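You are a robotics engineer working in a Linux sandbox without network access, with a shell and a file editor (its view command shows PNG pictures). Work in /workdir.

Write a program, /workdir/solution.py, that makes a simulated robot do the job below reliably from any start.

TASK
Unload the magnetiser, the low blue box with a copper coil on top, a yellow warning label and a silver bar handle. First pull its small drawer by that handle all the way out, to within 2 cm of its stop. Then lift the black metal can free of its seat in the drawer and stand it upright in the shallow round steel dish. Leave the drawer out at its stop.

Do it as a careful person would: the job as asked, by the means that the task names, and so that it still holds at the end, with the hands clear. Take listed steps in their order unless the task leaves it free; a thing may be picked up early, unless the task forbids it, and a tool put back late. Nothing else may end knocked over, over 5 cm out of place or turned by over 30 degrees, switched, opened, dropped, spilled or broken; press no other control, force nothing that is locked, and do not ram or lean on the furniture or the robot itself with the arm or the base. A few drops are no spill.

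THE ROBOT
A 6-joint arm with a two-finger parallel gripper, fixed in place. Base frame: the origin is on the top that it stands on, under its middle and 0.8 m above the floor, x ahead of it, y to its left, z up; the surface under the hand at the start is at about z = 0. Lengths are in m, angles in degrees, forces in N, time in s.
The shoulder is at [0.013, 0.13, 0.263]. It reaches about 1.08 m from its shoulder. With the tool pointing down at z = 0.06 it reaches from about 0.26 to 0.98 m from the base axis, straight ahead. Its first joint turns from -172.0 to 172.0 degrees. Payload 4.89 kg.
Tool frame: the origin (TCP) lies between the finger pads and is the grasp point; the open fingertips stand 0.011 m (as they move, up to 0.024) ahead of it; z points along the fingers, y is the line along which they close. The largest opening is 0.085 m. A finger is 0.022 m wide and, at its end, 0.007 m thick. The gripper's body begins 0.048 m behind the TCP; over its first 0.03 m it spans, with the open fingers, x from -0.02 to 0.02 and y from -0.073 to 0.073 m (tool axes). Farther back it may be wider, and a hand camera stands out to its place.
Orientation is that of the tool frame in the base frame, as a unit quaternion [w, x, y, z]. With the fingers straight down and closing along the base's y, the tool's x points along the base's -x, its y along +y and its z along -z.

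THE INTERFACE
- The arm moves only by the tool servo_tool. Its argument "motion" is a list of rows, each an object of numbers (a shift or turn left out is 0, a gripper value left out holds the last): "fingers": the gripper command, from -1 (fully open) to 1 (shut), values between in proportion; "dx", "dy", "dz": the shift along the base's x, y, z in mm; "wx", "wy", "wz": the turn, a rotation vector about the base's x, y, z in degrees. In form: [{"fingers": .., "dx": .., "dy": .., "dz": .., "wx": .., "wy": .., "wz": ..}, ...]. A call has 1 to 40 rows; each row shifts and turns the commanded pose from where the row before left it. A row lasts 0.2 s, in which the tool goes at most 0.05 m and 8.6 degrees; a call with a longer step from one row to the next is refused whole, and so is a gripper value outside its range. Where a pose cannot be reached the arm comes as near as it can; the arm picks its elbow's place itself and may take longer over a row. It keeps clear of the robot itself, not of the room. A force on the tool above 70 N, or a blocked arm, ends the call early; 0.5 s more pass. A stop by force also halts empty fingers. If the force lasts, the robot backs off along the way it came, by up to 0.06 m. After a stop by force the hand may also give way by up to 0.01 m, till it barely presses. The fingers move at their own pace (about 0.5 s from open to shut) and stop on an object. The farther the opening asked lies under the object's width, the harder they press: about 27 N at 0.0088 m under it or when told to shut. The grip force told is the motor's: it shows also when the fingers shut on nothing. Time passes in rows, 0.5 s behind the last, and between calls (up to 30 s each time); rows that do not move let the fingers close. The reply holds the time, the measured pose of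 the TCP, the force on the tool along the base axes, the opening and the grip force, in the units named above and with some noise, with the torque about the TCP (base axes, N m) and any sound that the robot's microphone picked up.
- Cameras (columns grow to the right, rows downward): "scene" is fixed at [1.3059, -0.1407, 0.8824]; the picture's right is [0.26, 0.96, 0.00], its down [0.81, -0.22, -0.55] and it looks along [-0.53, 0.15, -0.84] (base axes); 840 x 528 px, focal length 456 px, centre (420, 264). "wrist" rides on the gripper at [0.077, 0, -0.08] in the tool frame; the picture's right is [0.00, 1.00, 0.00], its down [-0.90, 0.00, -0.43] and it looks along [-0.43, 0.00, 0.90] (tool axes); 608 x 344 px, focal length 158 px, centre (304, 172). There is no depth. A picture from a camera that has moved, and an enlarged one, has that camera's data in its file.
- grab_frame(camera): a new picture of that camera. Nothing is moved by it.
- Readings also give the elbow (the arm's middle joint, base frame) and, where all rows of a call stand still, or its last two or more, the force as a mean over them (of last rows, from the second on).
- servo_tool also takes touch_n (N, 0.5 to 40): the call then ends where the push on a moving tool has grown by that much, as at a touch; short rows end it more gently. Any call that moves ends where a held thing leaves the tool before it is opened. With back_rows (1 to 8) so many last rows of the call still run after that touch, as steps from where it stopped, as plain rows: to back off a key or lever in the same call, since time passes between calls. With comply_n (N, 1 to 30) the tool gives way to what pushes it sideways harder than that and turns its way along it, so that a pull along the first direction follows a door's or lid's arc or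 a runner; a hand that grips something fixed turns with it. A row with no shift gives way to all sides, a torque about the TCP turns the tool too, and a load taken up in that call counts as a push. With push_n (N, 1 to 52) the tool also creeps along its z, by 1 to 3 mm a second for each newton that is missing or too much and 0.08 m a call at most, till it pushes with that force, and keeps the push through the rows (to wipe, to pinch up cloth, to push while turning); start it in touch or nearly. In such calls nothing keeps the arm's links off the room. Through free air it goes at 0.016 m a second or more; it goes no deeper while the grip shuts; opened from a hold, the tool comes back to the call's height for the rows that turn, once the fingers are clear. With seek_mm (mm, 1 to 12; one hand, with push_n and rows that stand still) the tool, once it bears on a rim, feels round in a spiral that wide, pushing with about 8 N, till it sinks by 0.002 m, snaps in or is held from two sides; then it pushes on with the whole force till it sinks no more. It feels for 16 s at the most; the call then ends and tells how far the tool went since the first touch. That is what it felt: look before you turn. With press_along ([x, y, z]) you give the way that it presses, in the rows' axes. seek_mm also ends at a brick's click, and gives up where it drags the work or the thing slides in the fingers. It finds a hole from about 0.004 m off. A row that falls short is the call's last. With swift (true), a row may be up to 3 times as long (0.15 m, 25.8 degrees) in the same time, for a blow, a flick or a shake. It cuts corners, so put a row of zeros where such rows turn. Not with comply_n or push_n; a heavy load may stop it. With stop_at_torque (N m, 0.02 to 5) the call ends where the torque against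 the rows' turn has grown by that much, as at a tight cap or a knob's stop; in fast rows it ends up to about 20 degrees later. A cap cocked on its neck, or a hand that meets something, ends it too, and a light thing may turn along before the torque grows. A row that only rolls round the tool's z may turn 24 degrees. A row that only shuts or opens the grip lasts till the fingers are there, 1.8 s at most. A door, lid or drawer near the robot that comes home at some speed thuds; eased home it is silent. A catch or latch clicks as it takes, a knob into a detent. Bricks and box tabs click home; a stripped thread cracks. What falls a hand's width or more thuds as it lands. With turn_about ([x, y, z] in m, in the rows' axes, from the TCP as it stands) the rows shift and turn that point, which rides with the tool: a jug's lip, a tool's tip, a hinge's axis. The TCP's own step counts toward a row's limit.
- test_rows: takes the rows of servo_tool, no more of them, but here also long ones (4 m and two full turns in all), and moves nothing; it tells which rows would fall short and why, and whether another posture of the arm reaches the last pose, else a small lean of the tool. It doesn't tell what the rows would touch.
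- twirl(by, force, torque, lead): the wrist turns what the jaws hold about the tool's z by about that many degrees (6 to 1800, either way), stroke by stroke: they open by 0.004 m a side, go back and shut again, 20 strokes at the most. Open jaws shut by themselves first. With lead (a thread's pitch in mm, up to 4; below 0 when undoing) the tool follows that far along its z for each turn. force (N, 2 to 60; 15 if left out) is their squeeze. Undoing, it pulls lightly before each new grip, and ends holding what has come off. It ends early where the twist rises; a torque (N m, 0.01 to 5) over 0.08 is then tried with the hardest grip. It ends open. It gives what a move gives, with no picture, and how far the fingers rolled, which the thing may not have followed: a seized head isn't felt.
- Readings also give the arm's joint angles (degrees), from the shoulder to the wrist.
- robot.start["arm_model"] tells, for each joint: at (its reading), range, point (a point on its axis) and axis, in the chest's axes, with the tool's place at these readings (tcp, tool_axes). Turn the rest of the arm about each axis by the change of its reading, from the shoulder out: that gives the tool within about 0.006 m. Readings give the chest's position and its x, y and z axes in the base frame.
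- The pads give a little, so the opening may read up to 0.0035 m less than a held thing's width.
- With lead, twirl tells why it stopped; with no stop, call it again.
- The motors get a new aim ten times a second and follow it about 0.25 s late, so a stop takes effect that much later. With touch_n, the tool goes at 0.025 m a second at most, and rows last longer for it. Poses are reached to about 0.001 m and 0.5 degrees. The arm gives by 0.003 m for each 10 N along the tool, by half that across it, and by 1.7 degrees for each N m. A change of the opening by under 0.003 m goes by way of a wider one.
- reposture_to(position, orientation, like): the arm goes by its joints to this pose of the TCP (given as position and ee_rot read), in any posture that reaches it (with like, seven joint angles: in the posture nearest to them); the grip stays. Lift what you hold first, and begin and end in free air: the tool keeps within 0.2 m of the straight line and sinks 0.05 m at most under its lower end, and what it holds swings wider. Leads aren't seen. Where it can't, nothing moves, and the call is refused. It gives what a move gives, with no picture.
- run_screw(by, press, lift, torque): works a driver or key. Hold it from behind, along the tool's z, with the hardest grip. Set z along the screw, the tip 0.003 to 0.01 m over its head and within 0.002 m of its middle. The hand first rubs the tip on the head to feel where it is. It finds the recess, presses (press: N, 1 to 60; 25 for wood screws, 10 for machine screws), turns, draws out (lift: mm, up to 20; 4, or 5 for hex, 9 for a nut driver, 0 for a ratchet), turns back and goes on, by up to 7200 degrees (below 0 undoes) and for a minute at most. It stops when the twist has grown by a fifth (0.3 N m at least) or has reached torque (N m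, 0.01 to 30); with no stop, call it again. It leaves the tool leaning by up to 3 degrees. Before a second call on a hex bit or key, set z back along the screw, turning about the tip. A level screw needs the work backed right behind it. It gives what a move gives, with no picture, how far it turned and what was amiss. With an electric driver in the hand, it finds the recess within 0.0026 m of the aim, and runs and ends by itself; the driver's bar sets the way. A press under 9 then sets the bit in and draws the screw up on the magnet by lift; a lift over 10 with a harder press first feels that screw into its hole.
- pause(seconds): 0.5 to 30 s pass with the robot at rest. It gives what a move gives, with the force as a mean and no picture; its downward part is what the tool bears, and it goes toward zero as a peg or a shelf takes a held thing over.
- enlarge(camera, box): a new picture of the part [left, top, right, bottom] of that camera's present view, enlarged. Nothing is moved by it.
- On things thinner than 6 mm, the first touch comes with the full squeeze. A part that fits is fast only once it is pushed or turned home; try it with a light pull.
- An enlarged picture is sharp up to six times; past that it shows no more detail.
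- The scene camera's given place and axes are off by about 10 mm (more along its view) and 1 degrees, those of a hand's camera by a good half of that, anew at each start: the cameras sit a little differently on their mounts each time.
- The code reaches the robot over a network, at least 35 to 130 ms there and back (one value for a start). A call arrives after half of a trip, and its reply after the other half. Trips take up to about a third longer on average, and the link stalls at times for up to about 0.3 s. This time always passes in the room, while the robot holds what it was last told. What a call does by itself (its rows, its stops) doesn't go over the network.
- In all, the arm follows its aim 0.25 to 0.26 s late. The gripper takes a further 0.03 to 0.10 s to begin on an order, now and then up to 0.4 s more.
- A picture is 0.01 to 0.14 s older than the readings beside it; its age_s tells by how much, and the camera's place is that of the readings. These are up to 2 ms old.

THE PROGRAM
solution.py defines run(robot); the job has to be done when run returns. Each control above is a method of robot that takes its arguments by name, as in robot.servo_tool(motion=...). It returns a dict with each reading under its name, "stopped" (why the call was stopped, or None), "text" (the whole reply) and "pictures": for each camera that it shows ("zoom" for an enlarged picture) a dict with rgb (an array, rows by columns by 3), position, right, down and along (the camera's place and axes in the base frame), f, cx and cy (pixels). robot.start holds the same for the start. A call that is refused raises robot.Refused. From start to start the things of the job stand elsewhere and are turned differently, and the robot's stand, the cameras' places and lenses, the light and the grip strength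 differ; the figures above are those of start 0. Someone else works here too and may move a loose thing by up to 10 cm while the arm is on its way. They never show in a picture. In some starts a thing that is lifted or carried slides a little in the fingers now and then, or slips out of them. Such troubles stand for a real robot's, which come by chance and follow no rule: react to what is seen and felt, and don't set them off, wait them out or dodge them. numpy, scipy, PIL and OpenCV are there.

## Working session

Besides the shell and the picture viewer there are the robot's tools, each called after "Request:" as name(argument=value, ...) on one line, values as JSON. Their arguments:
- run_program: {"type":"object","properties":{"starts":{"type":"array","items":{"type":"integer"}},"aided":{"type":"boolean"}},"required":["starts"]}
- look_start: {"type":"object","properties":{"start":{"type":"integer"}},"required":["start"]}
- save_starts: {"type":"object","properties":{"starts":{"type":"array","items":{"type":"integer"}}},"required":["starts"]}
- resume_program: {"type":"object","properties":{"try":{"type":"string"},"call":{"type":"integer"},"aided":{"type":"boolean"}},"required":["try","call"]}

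Start 0 reads:
time_s: 0.0
position: [0.4254, 0.2734, 0.2947]
ee_rot: [0.0, 0.0, 1.0, 0.0]
contact_force: [0.0, 0.4, 0.8]
ft_torque: [0.01, 0.02, 0.02]
grip_width: 0.0854
grasp_force: 0.1
joint angles: [19.7, -3.5, 0.0, 116.1, 112.6, 90.0, 19.7]
elbow: [0.0322, -0.0018, 0.686]
chest position: [0.0001, -0.0, 0.263]
chest axes: [[1.0, 0.0, 0.0], [0.0, 1.0, 0.0], [0.0, 0.0, 1.0]]
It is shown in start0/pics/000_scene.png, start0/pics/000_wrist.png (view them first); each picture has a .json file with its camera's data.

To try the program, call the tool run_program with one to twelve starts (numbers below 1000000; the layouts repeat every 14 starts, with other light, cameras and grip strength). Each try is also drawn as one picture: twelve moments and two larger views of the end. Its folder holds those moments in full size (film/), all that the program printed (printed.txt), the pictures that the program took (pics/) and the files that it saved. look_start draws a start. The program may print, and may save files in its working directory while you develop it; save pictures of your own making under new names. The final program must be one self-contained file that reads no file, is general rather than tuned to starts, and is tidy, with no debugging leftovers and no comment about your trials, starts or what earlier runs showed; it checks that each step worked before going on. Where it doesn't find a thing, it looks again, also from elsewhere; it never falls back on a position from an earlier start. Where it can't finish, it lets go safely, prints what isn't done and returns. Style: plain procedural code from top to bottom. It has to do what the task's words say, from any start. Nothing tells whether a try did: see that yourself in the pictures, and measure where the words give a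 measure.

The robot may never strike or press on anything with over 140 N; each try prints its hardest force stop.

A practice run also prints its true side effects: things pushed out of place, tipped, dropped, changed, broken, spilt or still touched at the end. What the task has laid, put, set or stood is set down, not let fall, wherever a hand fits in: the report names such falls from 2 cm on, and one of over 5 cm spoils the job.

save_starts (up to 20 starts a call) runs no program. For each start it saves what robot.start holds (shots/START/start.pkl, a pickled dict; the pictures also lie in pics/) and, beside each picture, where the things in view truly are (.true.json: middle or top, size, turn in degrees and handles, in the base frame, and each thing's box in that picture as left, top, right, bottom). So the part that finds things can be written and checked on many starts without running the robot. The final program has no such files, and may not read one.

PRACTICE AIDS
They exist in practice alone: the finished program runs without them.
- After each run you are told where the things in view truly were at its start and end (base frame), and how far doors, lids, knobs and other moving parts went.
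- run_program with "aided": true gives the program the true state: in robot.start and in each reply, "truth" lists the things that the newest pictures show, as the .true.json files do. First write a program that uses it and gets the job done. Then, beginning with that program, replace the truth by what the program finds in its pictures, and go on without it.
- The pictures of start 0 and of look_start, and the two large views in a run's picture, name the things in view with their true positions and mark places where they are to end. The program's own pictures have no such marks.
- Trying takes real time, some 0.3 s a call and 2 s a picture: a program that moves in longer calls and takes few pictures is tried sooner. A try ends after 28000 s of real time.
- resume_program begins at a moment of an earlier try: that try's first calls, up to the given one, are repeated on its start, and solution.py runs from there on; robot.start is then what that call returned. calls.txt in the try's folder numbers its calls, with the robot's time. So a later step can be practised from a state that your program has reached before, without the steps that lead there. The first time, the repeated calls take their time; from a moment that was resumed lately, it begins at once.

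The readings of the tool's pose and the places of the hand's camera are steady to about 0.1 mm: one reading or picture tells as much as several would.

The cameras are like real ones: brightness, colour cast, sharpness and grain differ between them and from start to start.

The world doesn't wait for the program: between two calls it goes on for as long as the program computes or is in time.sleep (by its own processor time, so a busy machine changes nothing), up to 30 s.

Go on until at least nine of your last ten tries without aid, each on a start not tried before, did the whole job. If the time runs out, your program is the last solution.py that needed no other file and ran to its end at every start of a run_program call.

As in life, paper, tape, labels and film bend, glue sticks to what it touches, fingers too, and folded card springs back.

```bash
cd /workdir; ls -laR . | head -50; cat start0/pics/*.json; nproc; python3 --version
```

```text
.:
total 16
drwxr-xr-x  4 agent agent 4096 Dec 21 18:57 .
drwxr-xr-x 22 root  root  4096 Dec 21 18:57 ..
drwxr-xr-x  2 agent agent 4096 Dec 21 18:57 pics
drwxr-xr-x  3 agent agent 4096 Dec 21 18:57 start0

./pics:
total 8
drwxr-xr-x 2 agent agent 4096 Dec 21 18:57 .
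drwxr-xr-x 4 agent agent 4096 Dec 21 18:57 ..

./start0:
total 12
drwxr-xr-x 3 agent agent 4096 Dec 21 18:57 .
drwxr-xr-x 4 agent agent 4096 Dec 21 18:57 ..
drwxr-xr-x 2 agent agent 4096 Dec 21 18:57 pics

./start0/pics:
total 748
drwxr-xr-x 2 agent agent   4096 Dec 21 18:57 .
drwxr-xr-x 3 agent agent   4096 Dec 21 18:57 ..
-rw-r--r-- 1 agent agent    198 Jan  1  1970 000_scene.json
-rw-r--r-- 1 agent agent 514137 Jan  1  1970 000_scene.png
-rw-r--r-- 1 agent agent    196 Jan  1  1970 000_wrist.json
-rw-r--r-- 1 agent agent 232623 Jan  1  1970 000_wrist.png
{"position": [1.3059, -0.1407, 0.8824], "right": [0.2649, 0.9643, 0.0], "down": [0.8053, -0.2213, -0.5501], "along": [-0.5304, 0.1457, -0.8351], "f": 455.6, "cx": 420.0, "cy": 264.0, "age_s": 0.107}{"position": [0.3488, 0.2743, 0.3743], "right": [-0.0006, 1.0, -0.001], "down": [0.9028, 0.0009, 0.4301], "along": [0.4301, -0.0007, -0.9028], "f": 157.7, "cx": 304.0, "cy": 172.0, "age_s": 0.032}2
Python 3.13.15
```

View /workdir/start0/pics/000_scene.png

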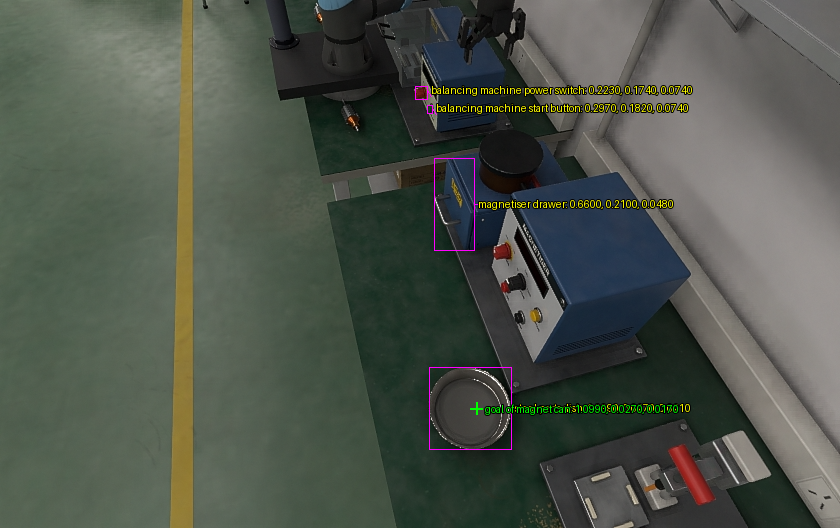

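View /workdir/start0/pics/000_wrist.png

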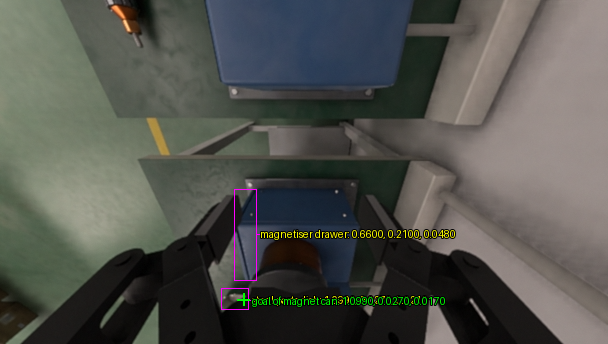

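Request:
save_starts(starts=[0,1,2,3,4,5,6,7,8,9,10,11,12,13])

```text
shots/0: start.pkl, pics/000_scene.true.json, pics/000_wrist.true.json
shots/1: start.pkl, pics/000_scene.true.json, pics/000_wrist.true.json
shots/2: start.pkl, pics/000_scene.true.json, pics/000_wrist.true.json
shots/3: start.pkl, pics/000_scene.true.json, pics/000_wrist.true.json
shots/4: start.pkl, pics/000_scene.true.json, pics/000_wrist.true.json
shots/5: start.pkl, pics/000_scene.true.json, pics/000_wrist.true.json
shots/6: start.pkl, pics/000_scene.true.json, pics/000_wrist.true.json
shots/7: start.pkl, pics/000_scene.true.json, pics/000_wrist.true.json
shots/8: start.pkl, pics/000_scene.true.json, pics/000_wrist.true.json
shots/9: start.pkl, pics/000_scene.true.json, pics/000_wrist.true.json
shots/10: start.pkl, pics/000_scene.true.json, pics/000_wrist.true.json
shots/11: start.pkl, pics/000_scene.true.json, pics/000_wrist.true.json
shots/12: start.pkl, pics/000_scene.true.json, pics/000_wrist.true.json
shots/13: start.pkl, pics/000_scene.true.json, pics/000_wrist.true.json
```

```bash
cd /workdir; ls shots/0 shots/0/pics; cat shots/0/pics/*.true.json; python3 -c "
import pickle
s=pickle.load(open('shots/0/start.pkl','rb'))
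for k,v in s.items():
    if k=='pictures':
        for c,p in v.items(): print(c,{a:(b if a!='rgb' else b.shape) for a,b in p.items()})
    else: print(k,':',v)
"
```

```text
shots/0:
pics
start.pkl

shots/0/pics:
000_scene.json
000_scene.png
000_scene.true.json
000_wrist.json
000_wrist.png
000_wrist.true.json
{"time_s": 0.0, "things": [{"name": "magnetiser drawer", "centre": [0.66, 0.21, 0.048], "handles": [[0.66, 0.102, 0.072]], "moves": "slides", "axis": [0.0, -1.0, 0.0], "now": 0.0, "shut_open": [0.0, 0.17], "box": [434, 158, 474, 250]}, {"name": "steel parts dish", "centre": [1.099, 0.027, 0.021], "size": [0.15, 0.146, 0.042], "yaw": 121.0, "tilt": 0, "foot_top_z": [0.0, 0.042], "box": [429, 367, 511, 449]}, {"name": "balancing machine start button", "centre": [0.297, 0.182, 0.074], "handles": [[0.297, 0.176, 0.074]], "moves": "slides", "axis": [0.0, 1.0, 0.0], "now": -0.0, "shut_open": [0.0, 0.006], "box": [427, 105, 432, 113]}, {"name": "balancing machine power switch", "centre": [0.223, 0.174, 0.074], "handles": [[0.223, 0.17, 0.074]], "moves": "turns", "axis": [0.0, 1.0, 0.0], "pivot": [0.223, 0.189, 0.074], "now": -0.0, "shut_open": [0.0, 90.0], "box": [415, 86, 427, 99]}]}{"time_s": 0.0, "things": [{"name": "magnetiser drawer", "centre": [0.66, 0.21, 0.048], "handles": [[0.66, 0.102, 0.072]], "moves": "slides", "axis": [0.0, -1.0, 0.0], "now": 0.0, "shut_open": [0.0, 0.17], "box": [234, 189, 256, 280]}, {"name": "steel parts dish", "centre": [1.099, 0.027, 0.021], "size": [0.15, 0.146, 0.042], "yaw": 121.0, "tilt": 0, "foot_top_z": [0.0, 0.042], "box": [221, 288, 248, 309]}, {"name": "balancing machine start button", "centre": [0.297, 0.182, 0.074], "handles": [[0.297, 0.176, 0.074]], "moves": "slides", "axis": [0.0, 1.0, 0.0], "now": -0.0, "shut_open": [0.0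, 0.006]}, {"name": "balancing machine power switch", "centre": [0.223, 0.174, 0.074], "handles": [[0.223, 0.17, 0.074]], "moves": "turns", "axis": [0.0, 1.0, 0.0], "pivot": [0.223, 0.189, 0.074], "now": -0.0, "shut_open": [0.0, 90.0]}]}stopped : None
text : time_s: 0.0
position: [0.4254, 0.2734, 0.2947]
ee_rot: [0.0, 0.0, 1.0, 0.0]
contact_force: [0.0, 0.4, 0.8]
ft_torque: [0.01, 0.02, 0.02]
grip_width: 0.0854
grasp_force: 0.1
joint angles: [19.7, -3.5, 0.0, 116.1, 112.6, 90.0, 19.7]
elbow: [0.0322, -0.0018, 0.686]
chest position: [0.0001, -0.0, 0.263]
chest axes: [[1.0, 0.0, 0.0], [0.0, 1.0, 0.0], [0.0, 0.0, 1.0]]
time_s : 0.0
position : [0.4254, 0.2734, 0.2947]
ee_rot : [0.0, 0.0, 1.0, 0.0]
contact_force : [0.0, 0.4, 0.8]
ft_torque : [0.01, 0.02, 0.02]
grip_width : 0.0854
grasp_force : 0.1
joint angles : [19.7, -3.5, 0.0, 116.1, 112.6, 90.0, 19.7]
elbow : [0.0322, -0.0018, 0.686]
chest position : [0.0001, -0.0, 0.263]
chest axes : [[1.0, 0.0, 0.0], [0.0, 1.0, 0.0], [0.0, 0.0, 1.0]]
scene {'position': array([ 1.3059, -0.1407,  0.8824]), 'right': array([0.2649, 0.9643, 0.    ]), 'down': array([ 0.8053, -0.2213, -0.5501]), 'along': array([-0.5304,  0.1457, -0.8351]), 'f': 455.6, 'cx': 420.0, 'cy': 264.0, 'age_s': 0.107, 'rgb': (528, 840, 3)}
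wrist {'position': array([0.3488, 0.2743, 0.3743]), 'right': array([-6.e-04,  1.e+00, -1.e-03]), 'down': array([9.028e-01, 9.000e-04, 4.301e-01]), 'along': array([ 4.301e-01, -7.000e-04, -9.028e-01]), 'f': 157.7, 'cx': 304.0, 'cy': 172.0, 'age_s': 0.032, 'rgb': (344, 608, 3)}
arm_model : {'at': [19.72, -3.48, 0.0, 116.06, 112.58, 90.0, 19.72], 'range': [[-170.0, 170.0], [-95.0, 112.0], [0.0, 0.0], [2.0, 164.0], [-66.0, 273.0], [-170.0, 170.0], [-175.0, 175.0]], 'point': [[0.06, 0.0, 0.0], [0.0134, 0.1299, 0.0], [0.0134, 0.1299, 0.0], [0.0333, -0.0021, 0.4243], [0.374, 0.12, 0.2737], [0.3312, 0.2396, 0.2737], [0.4253, 0.2733, 0.1737]], 'axis': [[0.0, 0.0, 1.0], [-0.3375, 0.9413, 0.0], [0.0, 0.0, 0.0], [-0.3375, 0.9413, 0.0], [0.3375, -0.9413, 0.0], [-0.9413, -0.3375, 0.0], [-0.0001, 0.0001, -1.0]], 'slides': [False, False, False, False, False, False, False], 'tcp': [0.4253, 0.2733, 0.0317], 'tool_axes': [[-1.0, -0.0001, 0.0001], [-0.0001, 1.0, 0.0001], [-0.0001, 0.0001, -1.0]]}
```

```bash
cd /workdir; mkdir -p dev; cat > dev/mont.py <<'E'
import pickle,sys,numpy as np
from PIL import Image,ImageDraw
def mont(ims,cols,out,labels=None):
    w=max(i.size[0] for i in ims);h=max(i.size[1] for i in ims)
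    rows=(len(ims)+cols-1)//cols
    M=Image.new('RGB',(w*cols,h*rows))
    for k,i in enumerate(ims):
        i=i.copy()
        if labels: ImageDraw.Draw(i).text((4,4),str(labels[k]),fill=(255,255,0))
        M.paste(i,((k%cols)*w,(k//cols)*h))
    M.save(out)
if __name__=='__main__':
    for a,b in((0,4),(4,8),(8,12),(12,14)):
        ims=[Image.fromarray(pickle.load(open(f'shots/{s}/start.pkl','rb'))['pictures']['scene']['rgb']) for s in range(a,b)]
        mont(ims,2,f'dev/sc{a}.png',list(range(a,b)))
    ims=[Image.fromarray(pickle.load(open(f'shots/{s}/start.pkl','rb'))['pictures']['wrist']['rgb']) for s in range(14)]
    mont(ims,3,'dev/wr.png',list(range(14)))
E
python3 dev/mont.py
```

```text
(no output)
```

View /workdir/dev/sc0.png

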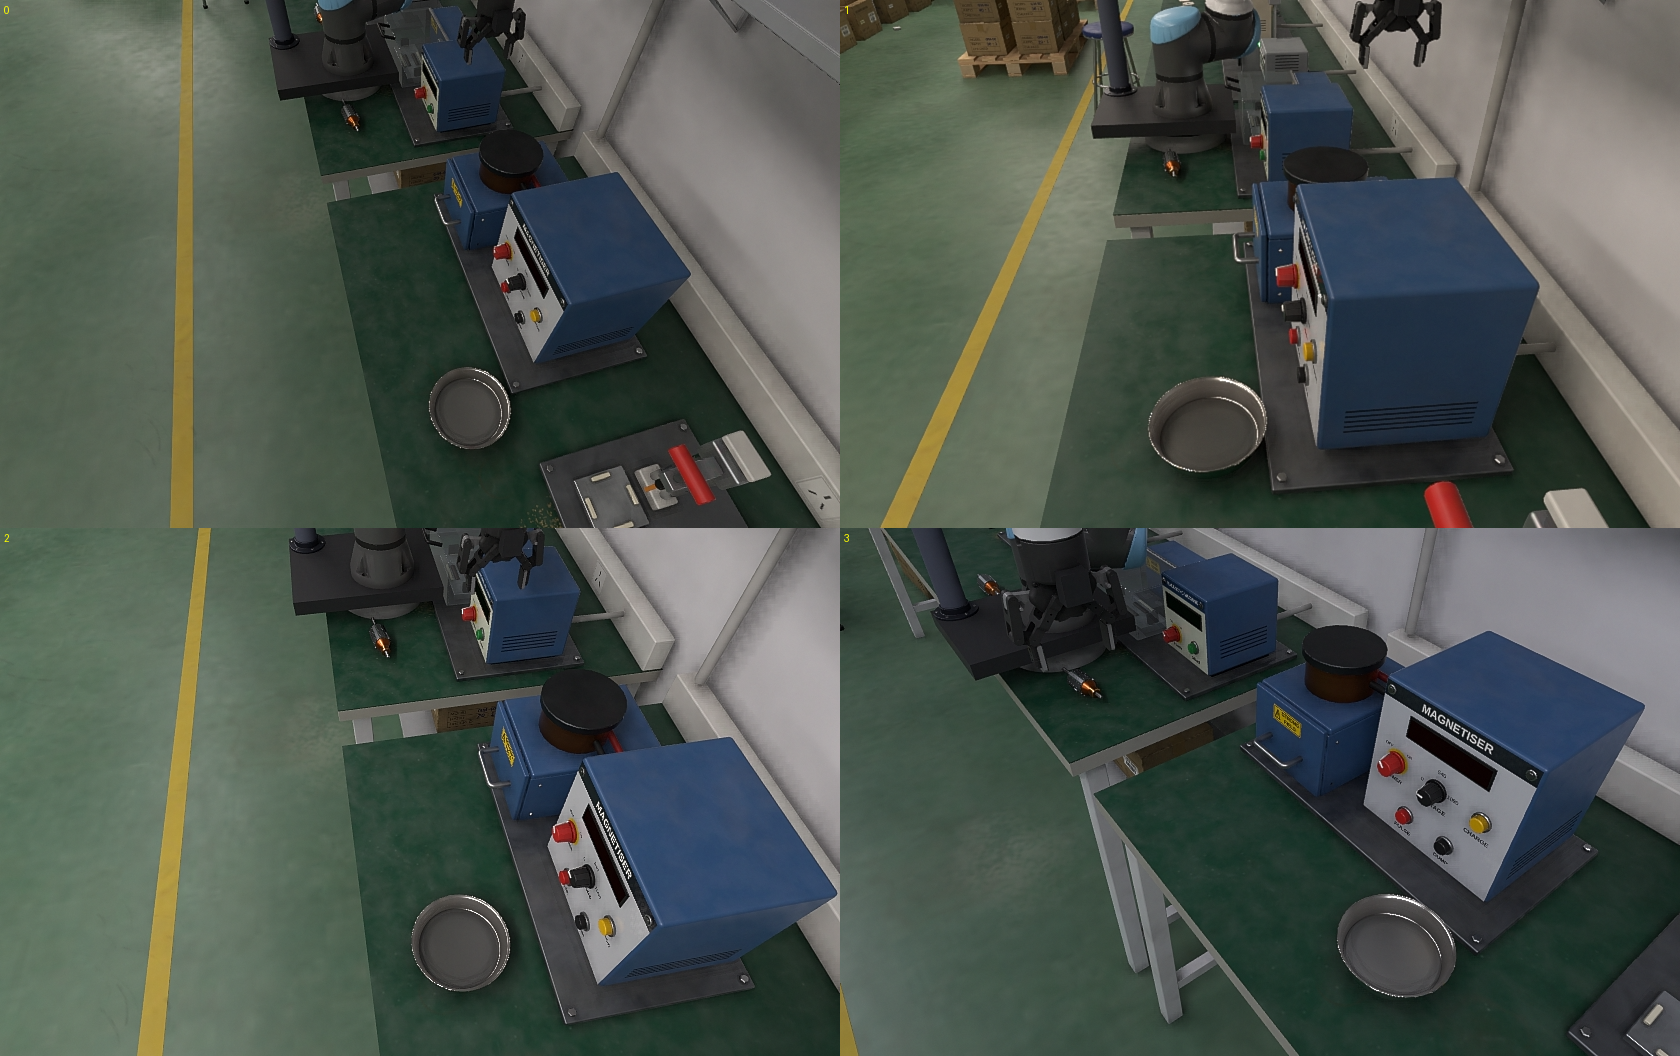

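View /workdir/dev/sc4.png

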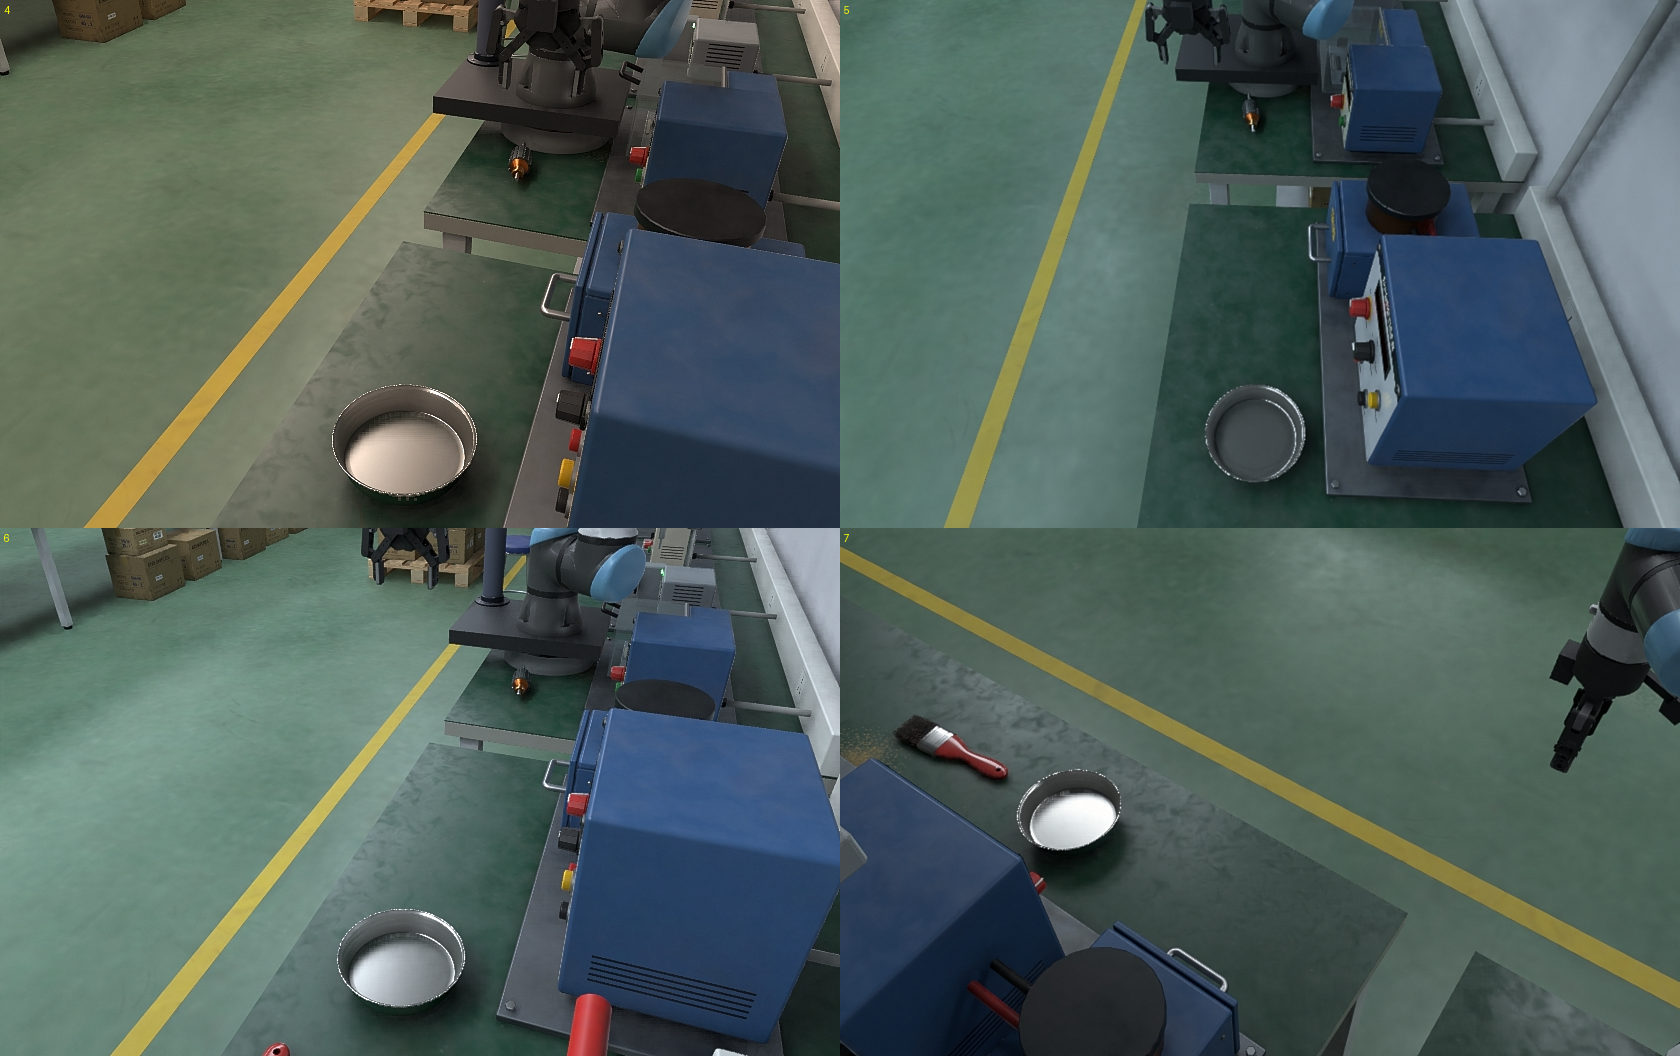

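View /workdir/dev/sc8.png

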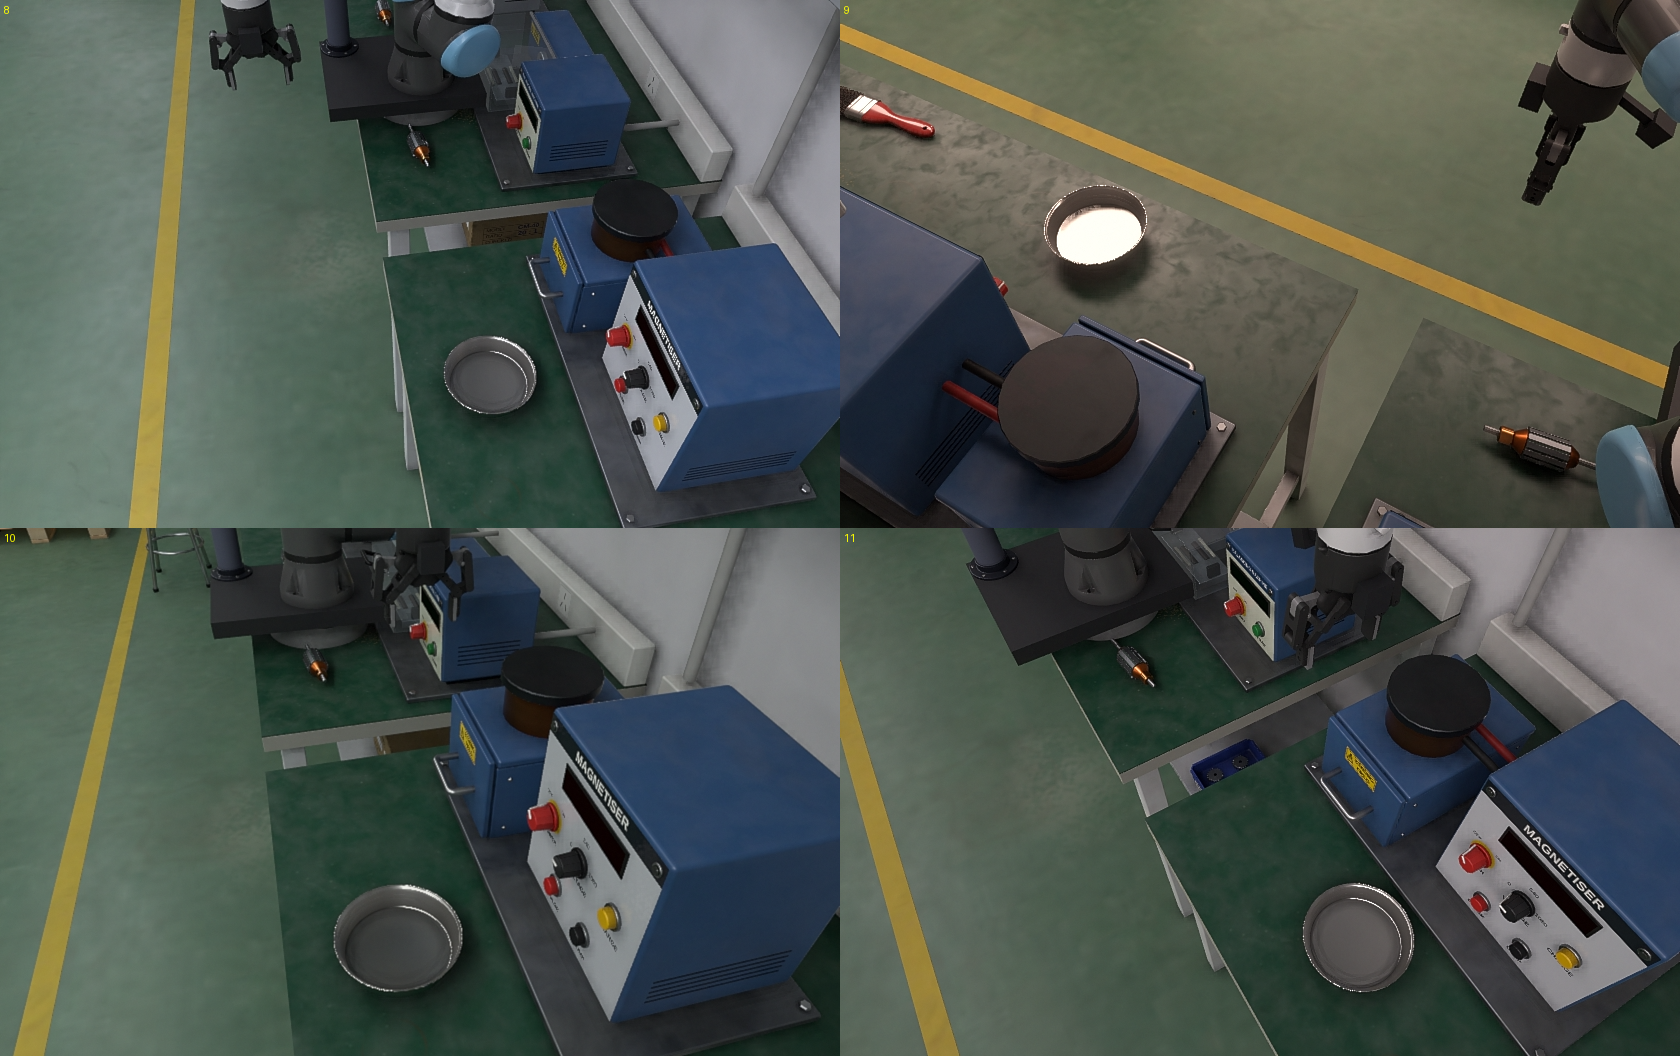

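View /workdir/dev/sc12.png

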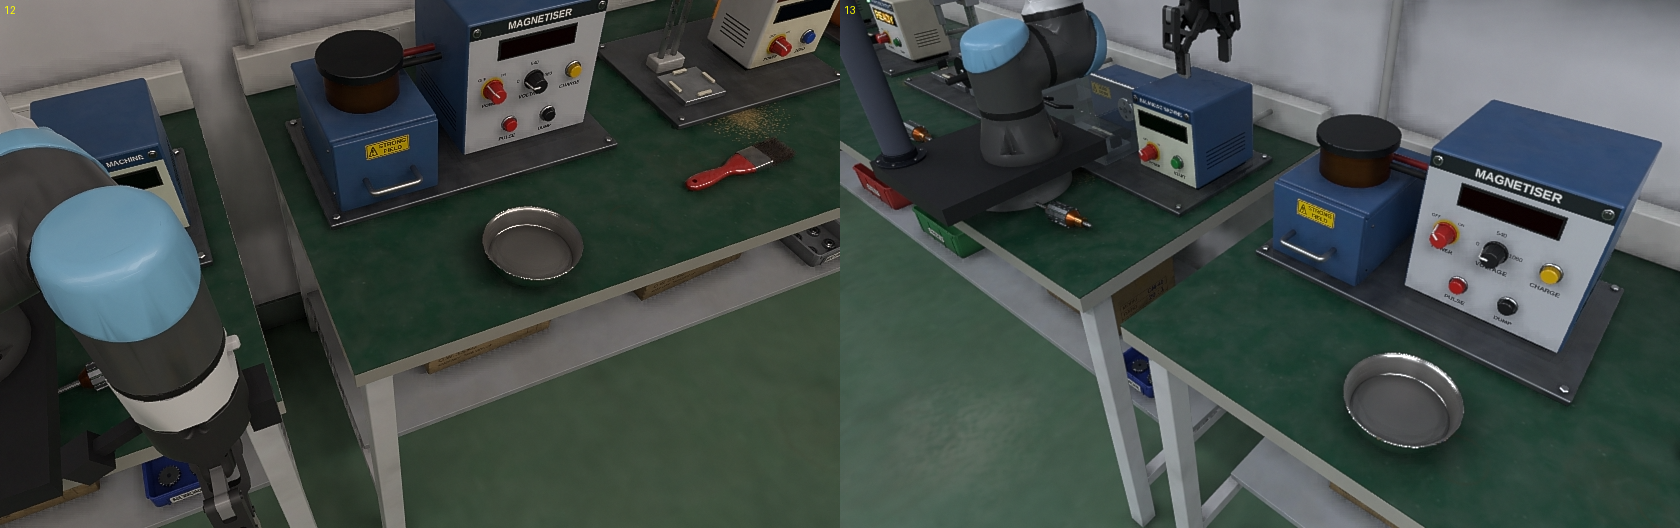

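View /workdir/dev/wr.png

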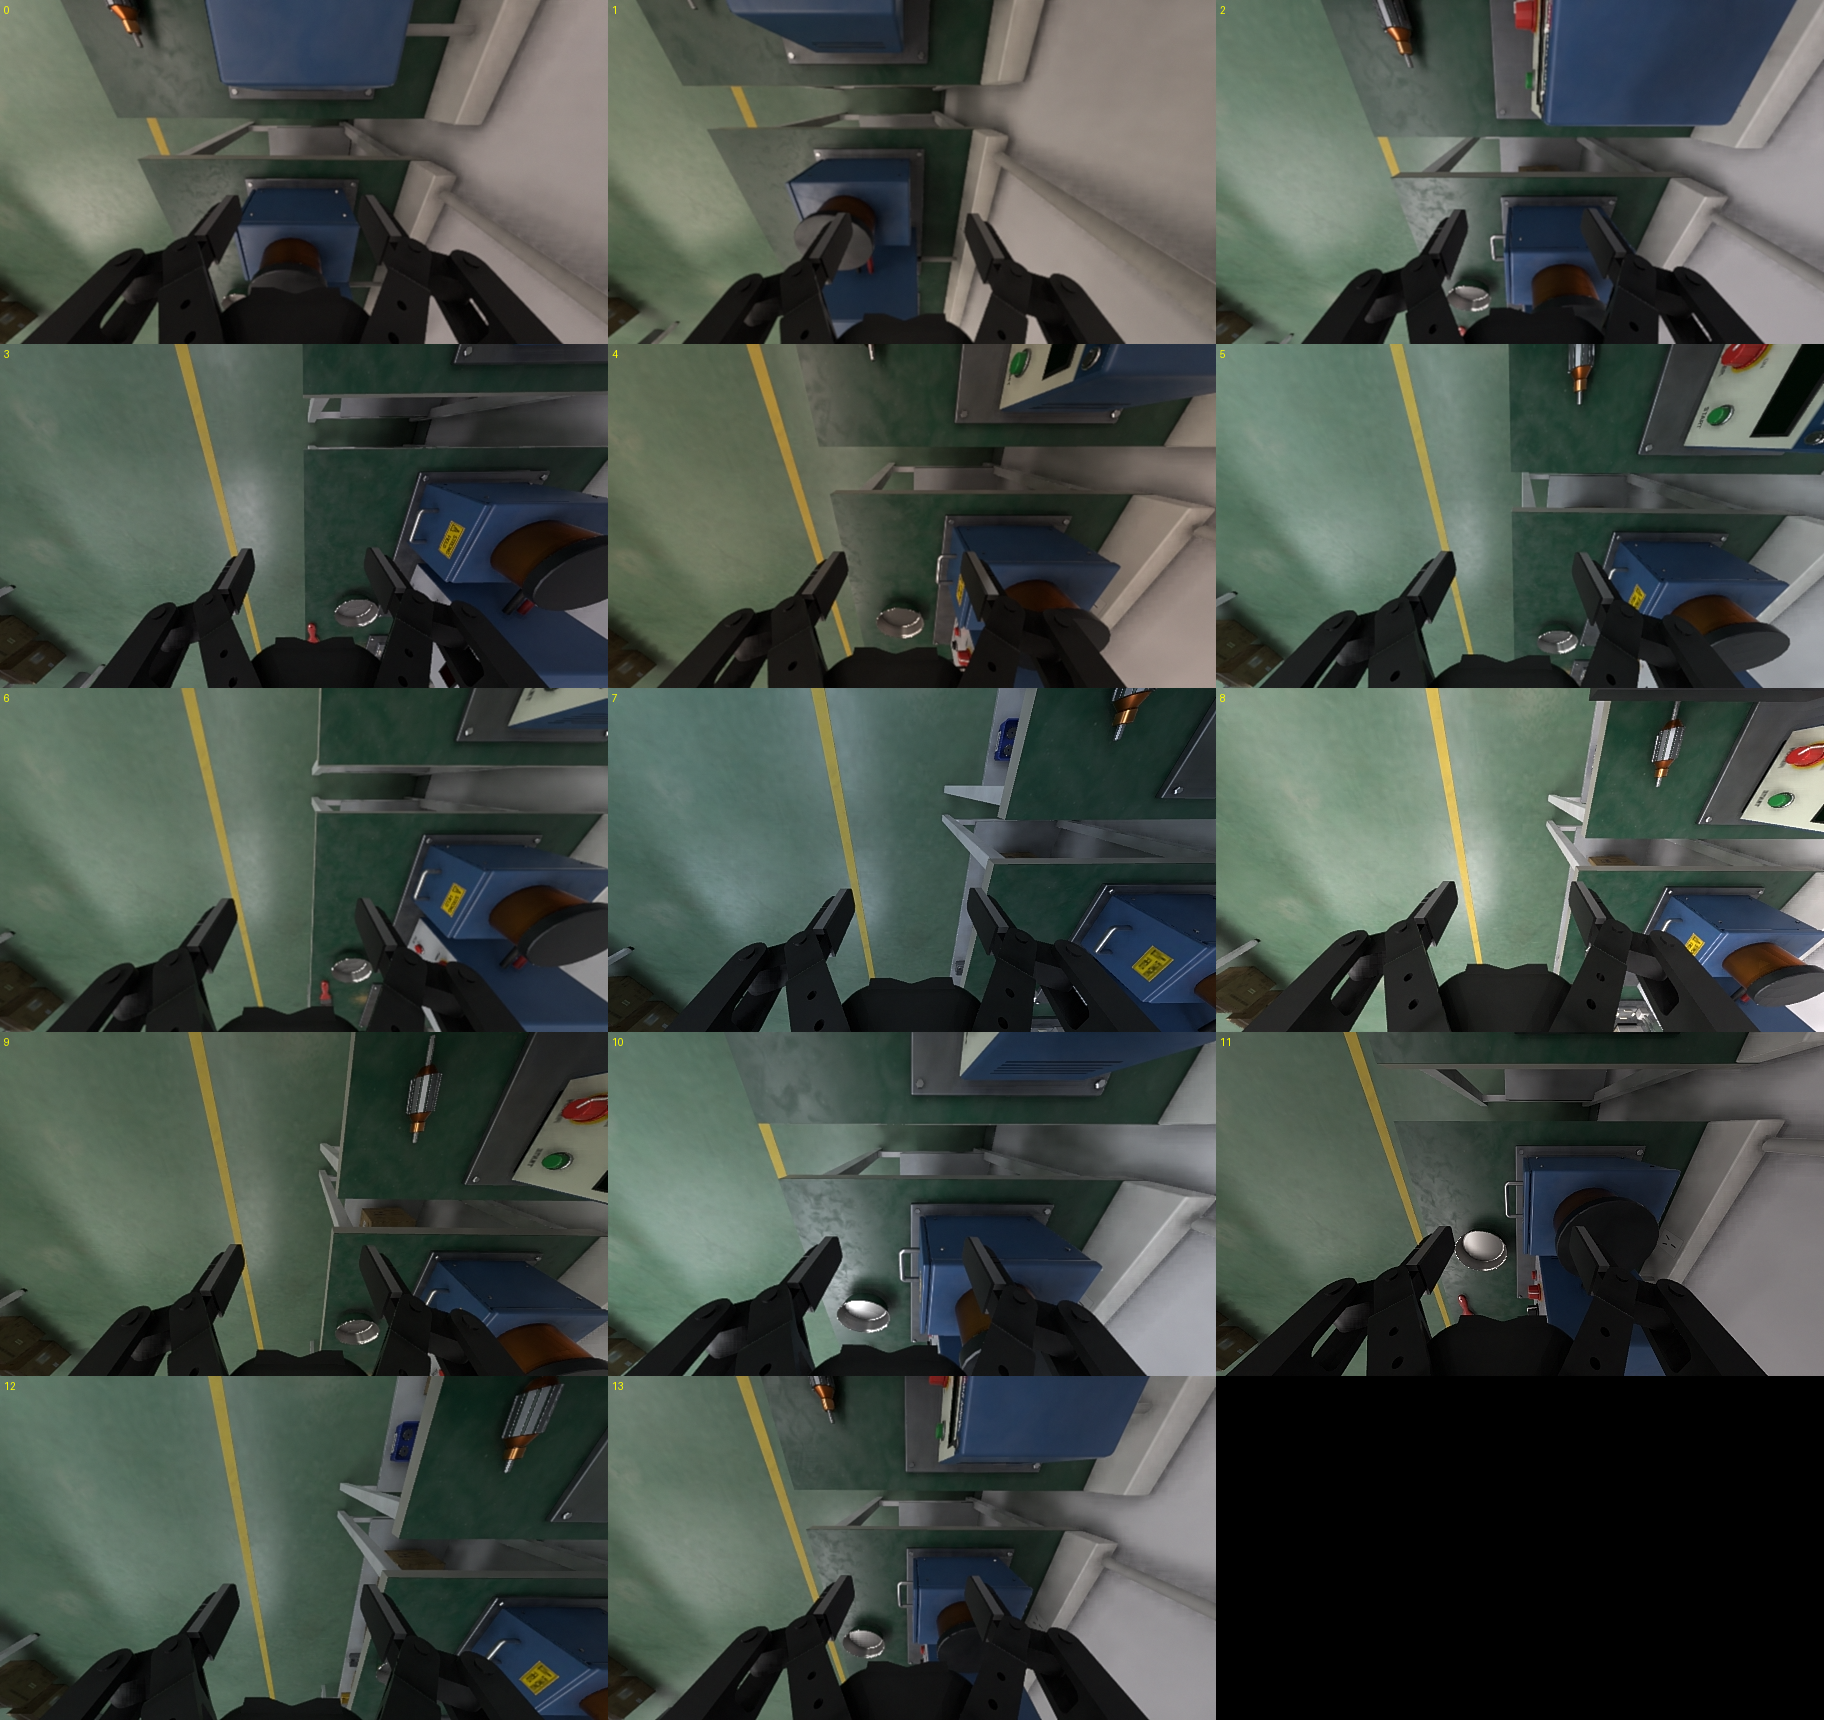

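```bash
cd /workdir; python3 -c "
import pickle,json,numpy as np
for s in range(14):
    st=pickle.load(open(f'shots/{s}/start.pkl','rb'))
    print(s,st['position'],st['ee_rot'],st['joint angles'],st['chest position'],st['pictures']['scene']['position'],st['pictures']['scene']['f'],st['pictures']['wrist']['f'])
    seen=set()
    for c in('scene','wrist'):
      for t in json.load(open(f'shots/{s}/pics/000_{c}.true.json'))['things']:
        if t['name'] in seen: continue
        seen.add(t['name'])
        print('    ',t['name'],t['centre'],t.get('handles',''),t.get('axis',''),t.get('shut_open',''),t.get('size',''),t.get('now',''))
"
```

```text
0 [0.4254, 0.2734, 0.2947] [0.0, 0.0, 1.0, 0.0] [19.7, -3.5, 0.0, 116.1, 112.6, 90.0, 19.7] [0.0001, -0.0, 0.263] [ 1.3059 -0.1407  0.8824] 455.6 157.7
     magnetiser drawer [0.66, 0.21, 0.048] [[0.66, 0.102, 0.072]] [0.0, -1.0, 0.0] [0.0, 0.17]  0.0
     steel parts dish [1.099, 0.027, 0.021]    [0.15, 0.146, 0.042] 
     balancing machine start button [0.297, 0.182, 0.074] [[0.297, 0.176, 0.074]] [0.0, 1.0, 0.0] [0.0, 0.006]  -0.0
     balancing machine power switch [0.223, 0.174, 0.074] [[0.223, 0.17, 0.074]] [0.0, 1.0, 0.0] [0.0, 90.0]  -0.0
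1 [0.5099, 0.3841, 0.3394] [0.0, 0.0, 1.0, 0.0] [27.4, 13.1, 0.0, 91.0, 104.1, 90.0, 27.4] [-0.0, 0.0001, 0.2629] [1.4905 0.0633 0.6328] 576.3 157.7
     magnetiser drawer [0.66, 0.21, 0.048] [[0.66, 0.102, 0.072]] [0.0, -1.0, 0.0] [0.0, 0.17]  0.0
     steel parts dish [1.003, 0.047, 0.021]    [0.15, 0.146, 0.042] 
     balancing machine start button [0.297, 0.182, 0.074] [[0.297, 0.176, 0.074]] [0.0, 1.0, 0.0] [0.0, 0.006]  -0.0
     balancing machine power switch [0.223, 0.174, 0.074] [[0.223, 0.17, 0.074]] [0.0, 1.0, 0.0] [0.0, 90.0]  -0.0
2 [0.4006, 0.1693, 0.2677] [0.0, 0.0, 1.0, 0.0] [5.8, -13.4, 0.0, 128.6, 115.2, 90.0, 5.8] [0.0, 0.0, 0.263] [ 1.2071 -0.1201  0.8274] 525.8 157.7
     magnetiser drawer [0.66, 0.21, 0.048] [[0.66, 0.102, 0.072]] [0.0, -1.0, 0.0] [0.0, 0.17]  0.0
     steel parts dish [0.952, -0.006, 0.021]    [0.15, 0.146, 0.042] 
     balancing machine start button [0.297, 0.182, 0.074] [[0.297, 0.176, 0.074]] [0.0, 1.0, 0.0] [0.0, 0.006]  -0.0
     balancing machine power switch [0.223, 0.174, 0.074] [[0.223, 0.17, 0.074]] [0.0, 1.0, 0.0] [0.0, 90.0]  -0.0
     armature [0.2, -0.03, 0.02]    [0.15, 0.04, 0.04] 
     balancing machine hood [-0.01, 0.2, 0.096] [[-0.01, 0.114, 0.142]] [-1.0, 0.0, 0.0] [0.0, 100.0]  -0.0
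3 [0.5604, -0.1448, 0.2995] [0.0, 0.0, 1.0, 0.0] [-31.1, 5.3, 0.0, 106.4, 111.7, 90.0, -31.1] [-0.0001, 0.0, 0.2629] [ 1.2523 -0.3675  0.6939] 581.3 157.7
     magnetiser drawer [0.66, 0.21, 0.048] [[0.66, 0.102, 0.072]] [0.0, -1.0, 0.0] [0.0, 0.17]  0.0
     steel parts dish [1.024, 0.027, 0.021]    [0.15, 0.146, 0.042] 
4 [0.4726, 0.0354, 0.27] [0.0, 0.0, 1.0, 0.0] [-14.0, -8.2, 0.0, 124.2, 116.0, 90.0, -14.0] [0.0, -0.0001, 0.263] [1.4207 0.1867 0.616 ] 725.3 157.7
     magnetiser drawer [0.66, 0.21, 0.048] [[0.66, 0.102, 0.072]] [0.0, -1.0, 0.0] [0.0, 0.17]  0.0
     steel parts dish [0.914, 0.002, 0.021]    [0.15, 0.146, 0.042] 
     balancing machine start button [0.297, 0.183, 0.074] [[0.297, 0.177, 0.074]] [0.0, 1.0, 0.0] [0.0, 0.006]  -0.0
     balancing machine power switch [0.223, 0.175, 0.074] [[0.223, 0.171, 0.074]] [0.0, 1.0, 0.0] [0.0, 90.0]  -0.0
     armature [0.2, -0.03, 0.02]    [0.15, 0.04, 0.04] 
     magnetiser power switch [0.856, 0.165, 0.152] [[0.856, 0.161, 0.152]] [0.0, 1.0, 0.0] [0.0, 90.0]  -0.0
5 [0.4131, -0.1299, 0.2921] [0.0, -0.001, 1.0, 0.0] [-41.1, -15.8, 0.0, 126.4, 110.6, 90.0, -41.1] [0.0001, 0.0, 0.2631] [1.3075 0.022  0.8201] 536.5 157.7
     magnetiser drawer [0.66, 0.21, 0.048] [[0.66, 0.102, 0.072]] [0.0, -1.0, 0.0] [0.0, 0.17]  0.0
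     steel parts dish [1.01, 0.013, 0.021]    [0.15, 0.146, 0.042] 
     armature [0.2, -0.03, 0.02]    [0.15, 0.04, 0.04] 
     balancing machine start button [0.297, 0.183, 0.074] [[0.297, 0.177, 0.074]] [0.0, 1.0, 0.0] [0.0, 0.006]  -0.0
     balancing machine power switch [0.223, 0.175, 0.074] [[0.223, 0.171, 0.074]] [0.0, 1.0, 0.0] [0.0, 90.0]  -0.0
6 [0.5167, -0.1874, 0.316] [0.0, -0.001, 1.0, 0.0] [-38.1, 0.7, 0.0, 108.7, 109.4, 90.0, -38.1] [-0.0001, 0.0001, 0.2629] [1.5471 0.1918 0.6122] 652.0 157.7
     magnetiser drawer [0.66, 0.21, 0.048] [[0.66, 0.102, 0.072]] [0.0, -1.0, 0.0] [0.0, 0.17]  0.0
     steel parts dish [1.065, -0.001, 0.021]    [0.15, 0.146, 0.042] 
7 [0.4126, -0.3395, 0.2342] [0.0, -0.001, 1.0, 0.0] [-59.8, 5.4, 0.0, 117.0, 122.4, 90.0, -59.9] [-0.0001, 0.0001, 0.263] [0.3682 0.3963 0.8722] 725.3 157.7
     magnetiser drawer [0.66, 0.21, 0.048] [[0.66, 0.102, 0.072]] [0.0, -1.0, 0.0] [0.0, 0.17]  0.0
     steel parts dish [0.982, 0.002, 0.021]    [0.15, 0.146, 0.042] 
     armature [0.2, -0.03, 0.02]    [0.15, 0.04, 0.04] 
8 [0.3425, -0.3289, 0.3174] [0.0, -0.001, 1.0, -0.001] [-67.3, -8.0, 0.0, 116.5, 108.6, 90.0, -67.4] [0.0, 0.0001, 0.2631] [ 1.4469 -0.2459  1.063 ] 725.3 157.7
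     magnetiser drawer [0.66, 0.21, 0.048] [[0.66, 0.102, 0.072]] [0.0, -1.0, 0.0] [0.0, 0.17]  0.0
     steel parts dish [0.818, -0.015, 0.021]    [0.15, 0.146, 0.042] 
     armature [0.2, -0.03, 0.02]    [0.15, 0.04, 0.04] 
9 [0.3855, -0.2298, 0.2633] [0.0, 0.0, 1.0, 0.0] [-54.9, -10.2, 0.0, 126.8, 116.7, 90.0, -54.9] [-0.0, 0.0, 0.2631] [0.408  0.4333 0.8766] 718.1 157.7
     magnetiser drawer [0.71, 0.21, 0.048] [[0.71, 0.102, 0.072]] [0.0, -1.0, 0.0] [0.0, 0.17]  0.0
     steel parts dish [0.931, -0.043, 0.021]    [0.15, 0.146, 0.042] 
     armature [0.25, -0.03, 0.02]    [0.15, 0.04, 0.04] 
10 [0.4827, 0.1164, 0.2347] [0.0, 0.0, 1.0, 0.0] [-2.4, -1.7, 0.0, 124.3, 122.6, 90.0, -2.4] [-0.0002, 0.0, 0.2629] [ 1.3283 -0.1028  0.6406] 629.0 157.7
     magnetiser drawer [0.66, 0.21, 0.048] [[0.66, 0.102, 0.072]] [0.0, -1.0, 0.0] [0.0, 0.17]  0.0
     steel parts dish [0.894, -0.015, 0.021]    [0.15, 0.146, 0.042] 
     balancing machine start button [0.297, 0.183, 0.074] [[0.297, 0.177, 0.074]] [0.0, 1.0, 0.0] [0.0, 0.006]  -0.0
     balancing machine power switch [0.223, 0.175, 0.074] [[0.223, 0.171, 0.074]] [0.0, 1.0, 0.0] [0.0, 90.0]  -0.0
     armature [0.2, -0.03, 0.02]    [0.15, 0.04, 0.04] 
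     magnetiser power switch [0.856, 0.165, 0.152] [[0.856, 0.161, 0.152]] [0.0, 1.0, 0.0] [0.0, 90.0]  -0.0
     magnetiser pulse button [0.893, 0.173, 0.074] [[0.893, 0.167, 0.074]] [0.0, 1.0, 0.0] [0.0, 0.006]  -0.0
11 [0.5866, 0.1266, 0.3125] [0.0, 0.0, 1.0, 0.0] [-0.8, 7.4, 0.0, 101.9, 109.3, 90.0, -0.8] [0.0, 0.0001, 0.263] [ 0.9908 -0.2347  0.8099] 586.2 157.7
     magnetiser drawer [0.66, 0.21, 0.048] [[0.66, 0.102, 0.072]] [0.0, -1.0, 0.0] [0.0, 0.17]  0.0
     steel parts dish [0.839, 0.019, 0.021]    [0.15, 0.146, 0.042] 
     magnetiser power switch [0.856, 0.165, 0.152] [[0.856, 0.161, 0.152]] [0.0, 1.0, 0.0] [0.0, 90.0]  -0.0
     balancing machine start button [0.297, 0.183, 0.074] [[0.297, 0.177, 0.074]] [0.0, 1.0, 0.0] [0.0, 0.006]  -0.0
     magnetiser voltage dial [0.93, 0.165, 0.152] [[0.93, 0.161, 0.152]] [0.0, 1.0, 0.0] [0.0, 180.0]  -0.0
     magnetiser pulse button [0.893, 0.173, 0.074] [[0.893, 0.167, 0.074]] [0.0, 1.0, 0.0] [0.0, 0.006]  -0.0
     balancing machine power switch [0.223, 0.175, 0.074] [[0.223, 0.171, 0.074]] [0.0, 1.0, 0.0] [0.0, 90.0]  -0.0
     magnetiser charge button [1.004, 0.173, 0.152] [[1.004, 0.167, 0.152]] [0.0, 1.0, 0.0] [0.0, 0.006]  -0.0
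12 [0.349, -0.3504, 0.2347] [0.0, -0.001, 1.0, -0.001] [-67.7, 0.5, 0.0, 122.1, 122.7, 90.0, -67.8] [-0.0002, 0.0, 0.263] [ 0.4095 -0.6274  0.7717] 663.0 157.7
     magnetiser drawer [0.66, 0.21, 0.048] [[0.66, 0.102, 0.072]] [0.0, -1.0, 0.0] [0.0, 0.17]  -0.0
     steel parts dish [0.816, -0.057, 0.021]    [0.15, 0.146, 0.042] 
     armature [0.2, -0.03, 0.02]    [0.15, 0.04, 0.04] 
13 [0.4395, 0.1333, 0.3189] [0.0, 0.0, 1.0, 0.0] [-0.1, -12.9, 0.0, 120.2, 107.2, 90.0, -0.1] [0.0001, 0.0, 0.263] [ 1.0834 -0.5364  0.6273] 580.9 157.7
     magnetiser drawer [0.66, 0.21, 0.048] [[0.66, 0.102, 0.072]] [0.0, -1.0, 0.0] [0.0, 0.17]  0.0
     steel parts dish [0.919, -0.036, 0.021]    [0.15, 0.146, 0.042] 
     balancing machine start button [0.297, 0.182, 0.074] [[0.297, 0.176, 0.074]] [0.0, 1.0, 0.0] [0.0, 0.006]  -0.0
     balancing machine power switch [0.223, 0.174, 0.074] [[0.223, 0.17, 0.074]] [0.0, 1.0, 0.0] [0.0, 90.0]  -0.0
     armature [0.2, -0.03, 0.02]    [0.15, 0.04, 0.04] 
     magnetiser power switch [0.856, 0.164, 0.152] [[0.856, 0.16, 0.152]] [0.0, 1.0, 0.0] [0.0, 90.0]  -0.0
```

```bash
cd /workdir; cat > dev/lib.py <<'E'
import numpy as np
from scipy.spatial.transform import Rotation as Rot
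def rot_of(r):
    w,x,y,z=r['ee_rot']; return Rot.from_quat([x,y,z,w])
def frame(z,y):
    z=np.array(z,float);z/=np.linalg.norm(z);y=np.array(y,float);y-=z*(y@z);y/=np.linalg.norm(y)
    return Rot.from_matrix(np.column_stack([np.cross(y,z),y,z]))
def rows_to(p0,R0,p1,R1,step=0.04,turn=7.5,fingers=None):
    d=np.array(p1)-np.array(p0);w=np.degrees((R1*R0.inv()).as_rotvec())
    n=max(1,int(np.ceil(max(np.linalg.norm(d)/step,np.linalg.norm(w)/turn))))
    row=dict(dx=d[0]*1000/n,dy=d[1]*1000/n,dz=d[2]*1000/n,wx=w[0]/n,wy=w[1]/n,wz=w[2]/n)
    row={k:float(v) for k,v in row.items()}
    if fingers is not None: row['fingers']=fingers
    return [dict(row) for _ in range(n)]
E
cat dev/lib.py > solution.py; cat >> solution.py <<'E'
def run(robot):
    r=robot.start
    print(r.keys())
    z=robot.enlarge(camera='scene',box=[280,20,480,230])
    print(z['text']); print({k:v for k,v in z['pictures']['zoom'].items() if k!='rgb'},z['pictures']['zoom']['rgb'].shape)
    def go(p,R,**k):
        nonlocal r
        rows=rows_to(r['position'],rot_of(r),p,R,**k)
        t=robot.test_rows(motion=rows); print('TEST',t)
        r=robot.servo_tool(motion=rows); print(r['text'],list(r.keys()),list(r['pictures'].keys()))
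    go([0.66,-0.05,0.30],frame([0,0,-1],[0,1,0]))
    z=robot.grab_frame(camera='wrist'); print(z['text'],list(z.keys()))
    go([0.66,-0.0,0.20],frame([0,0.7,-0.7],[0,1,1]))
    z=robot.grab_frame(camera='wrist')
    z=robot.enlarge(camera='wrist',box=[200,80,400,250])
    print({k:v for k,v in z['pictures']['zoom'].items() if k!='rgb'},z['pictures']['zoom']['rgb'].shape)
    print(z.get('truth'))
E
```

```text
(no output)
```

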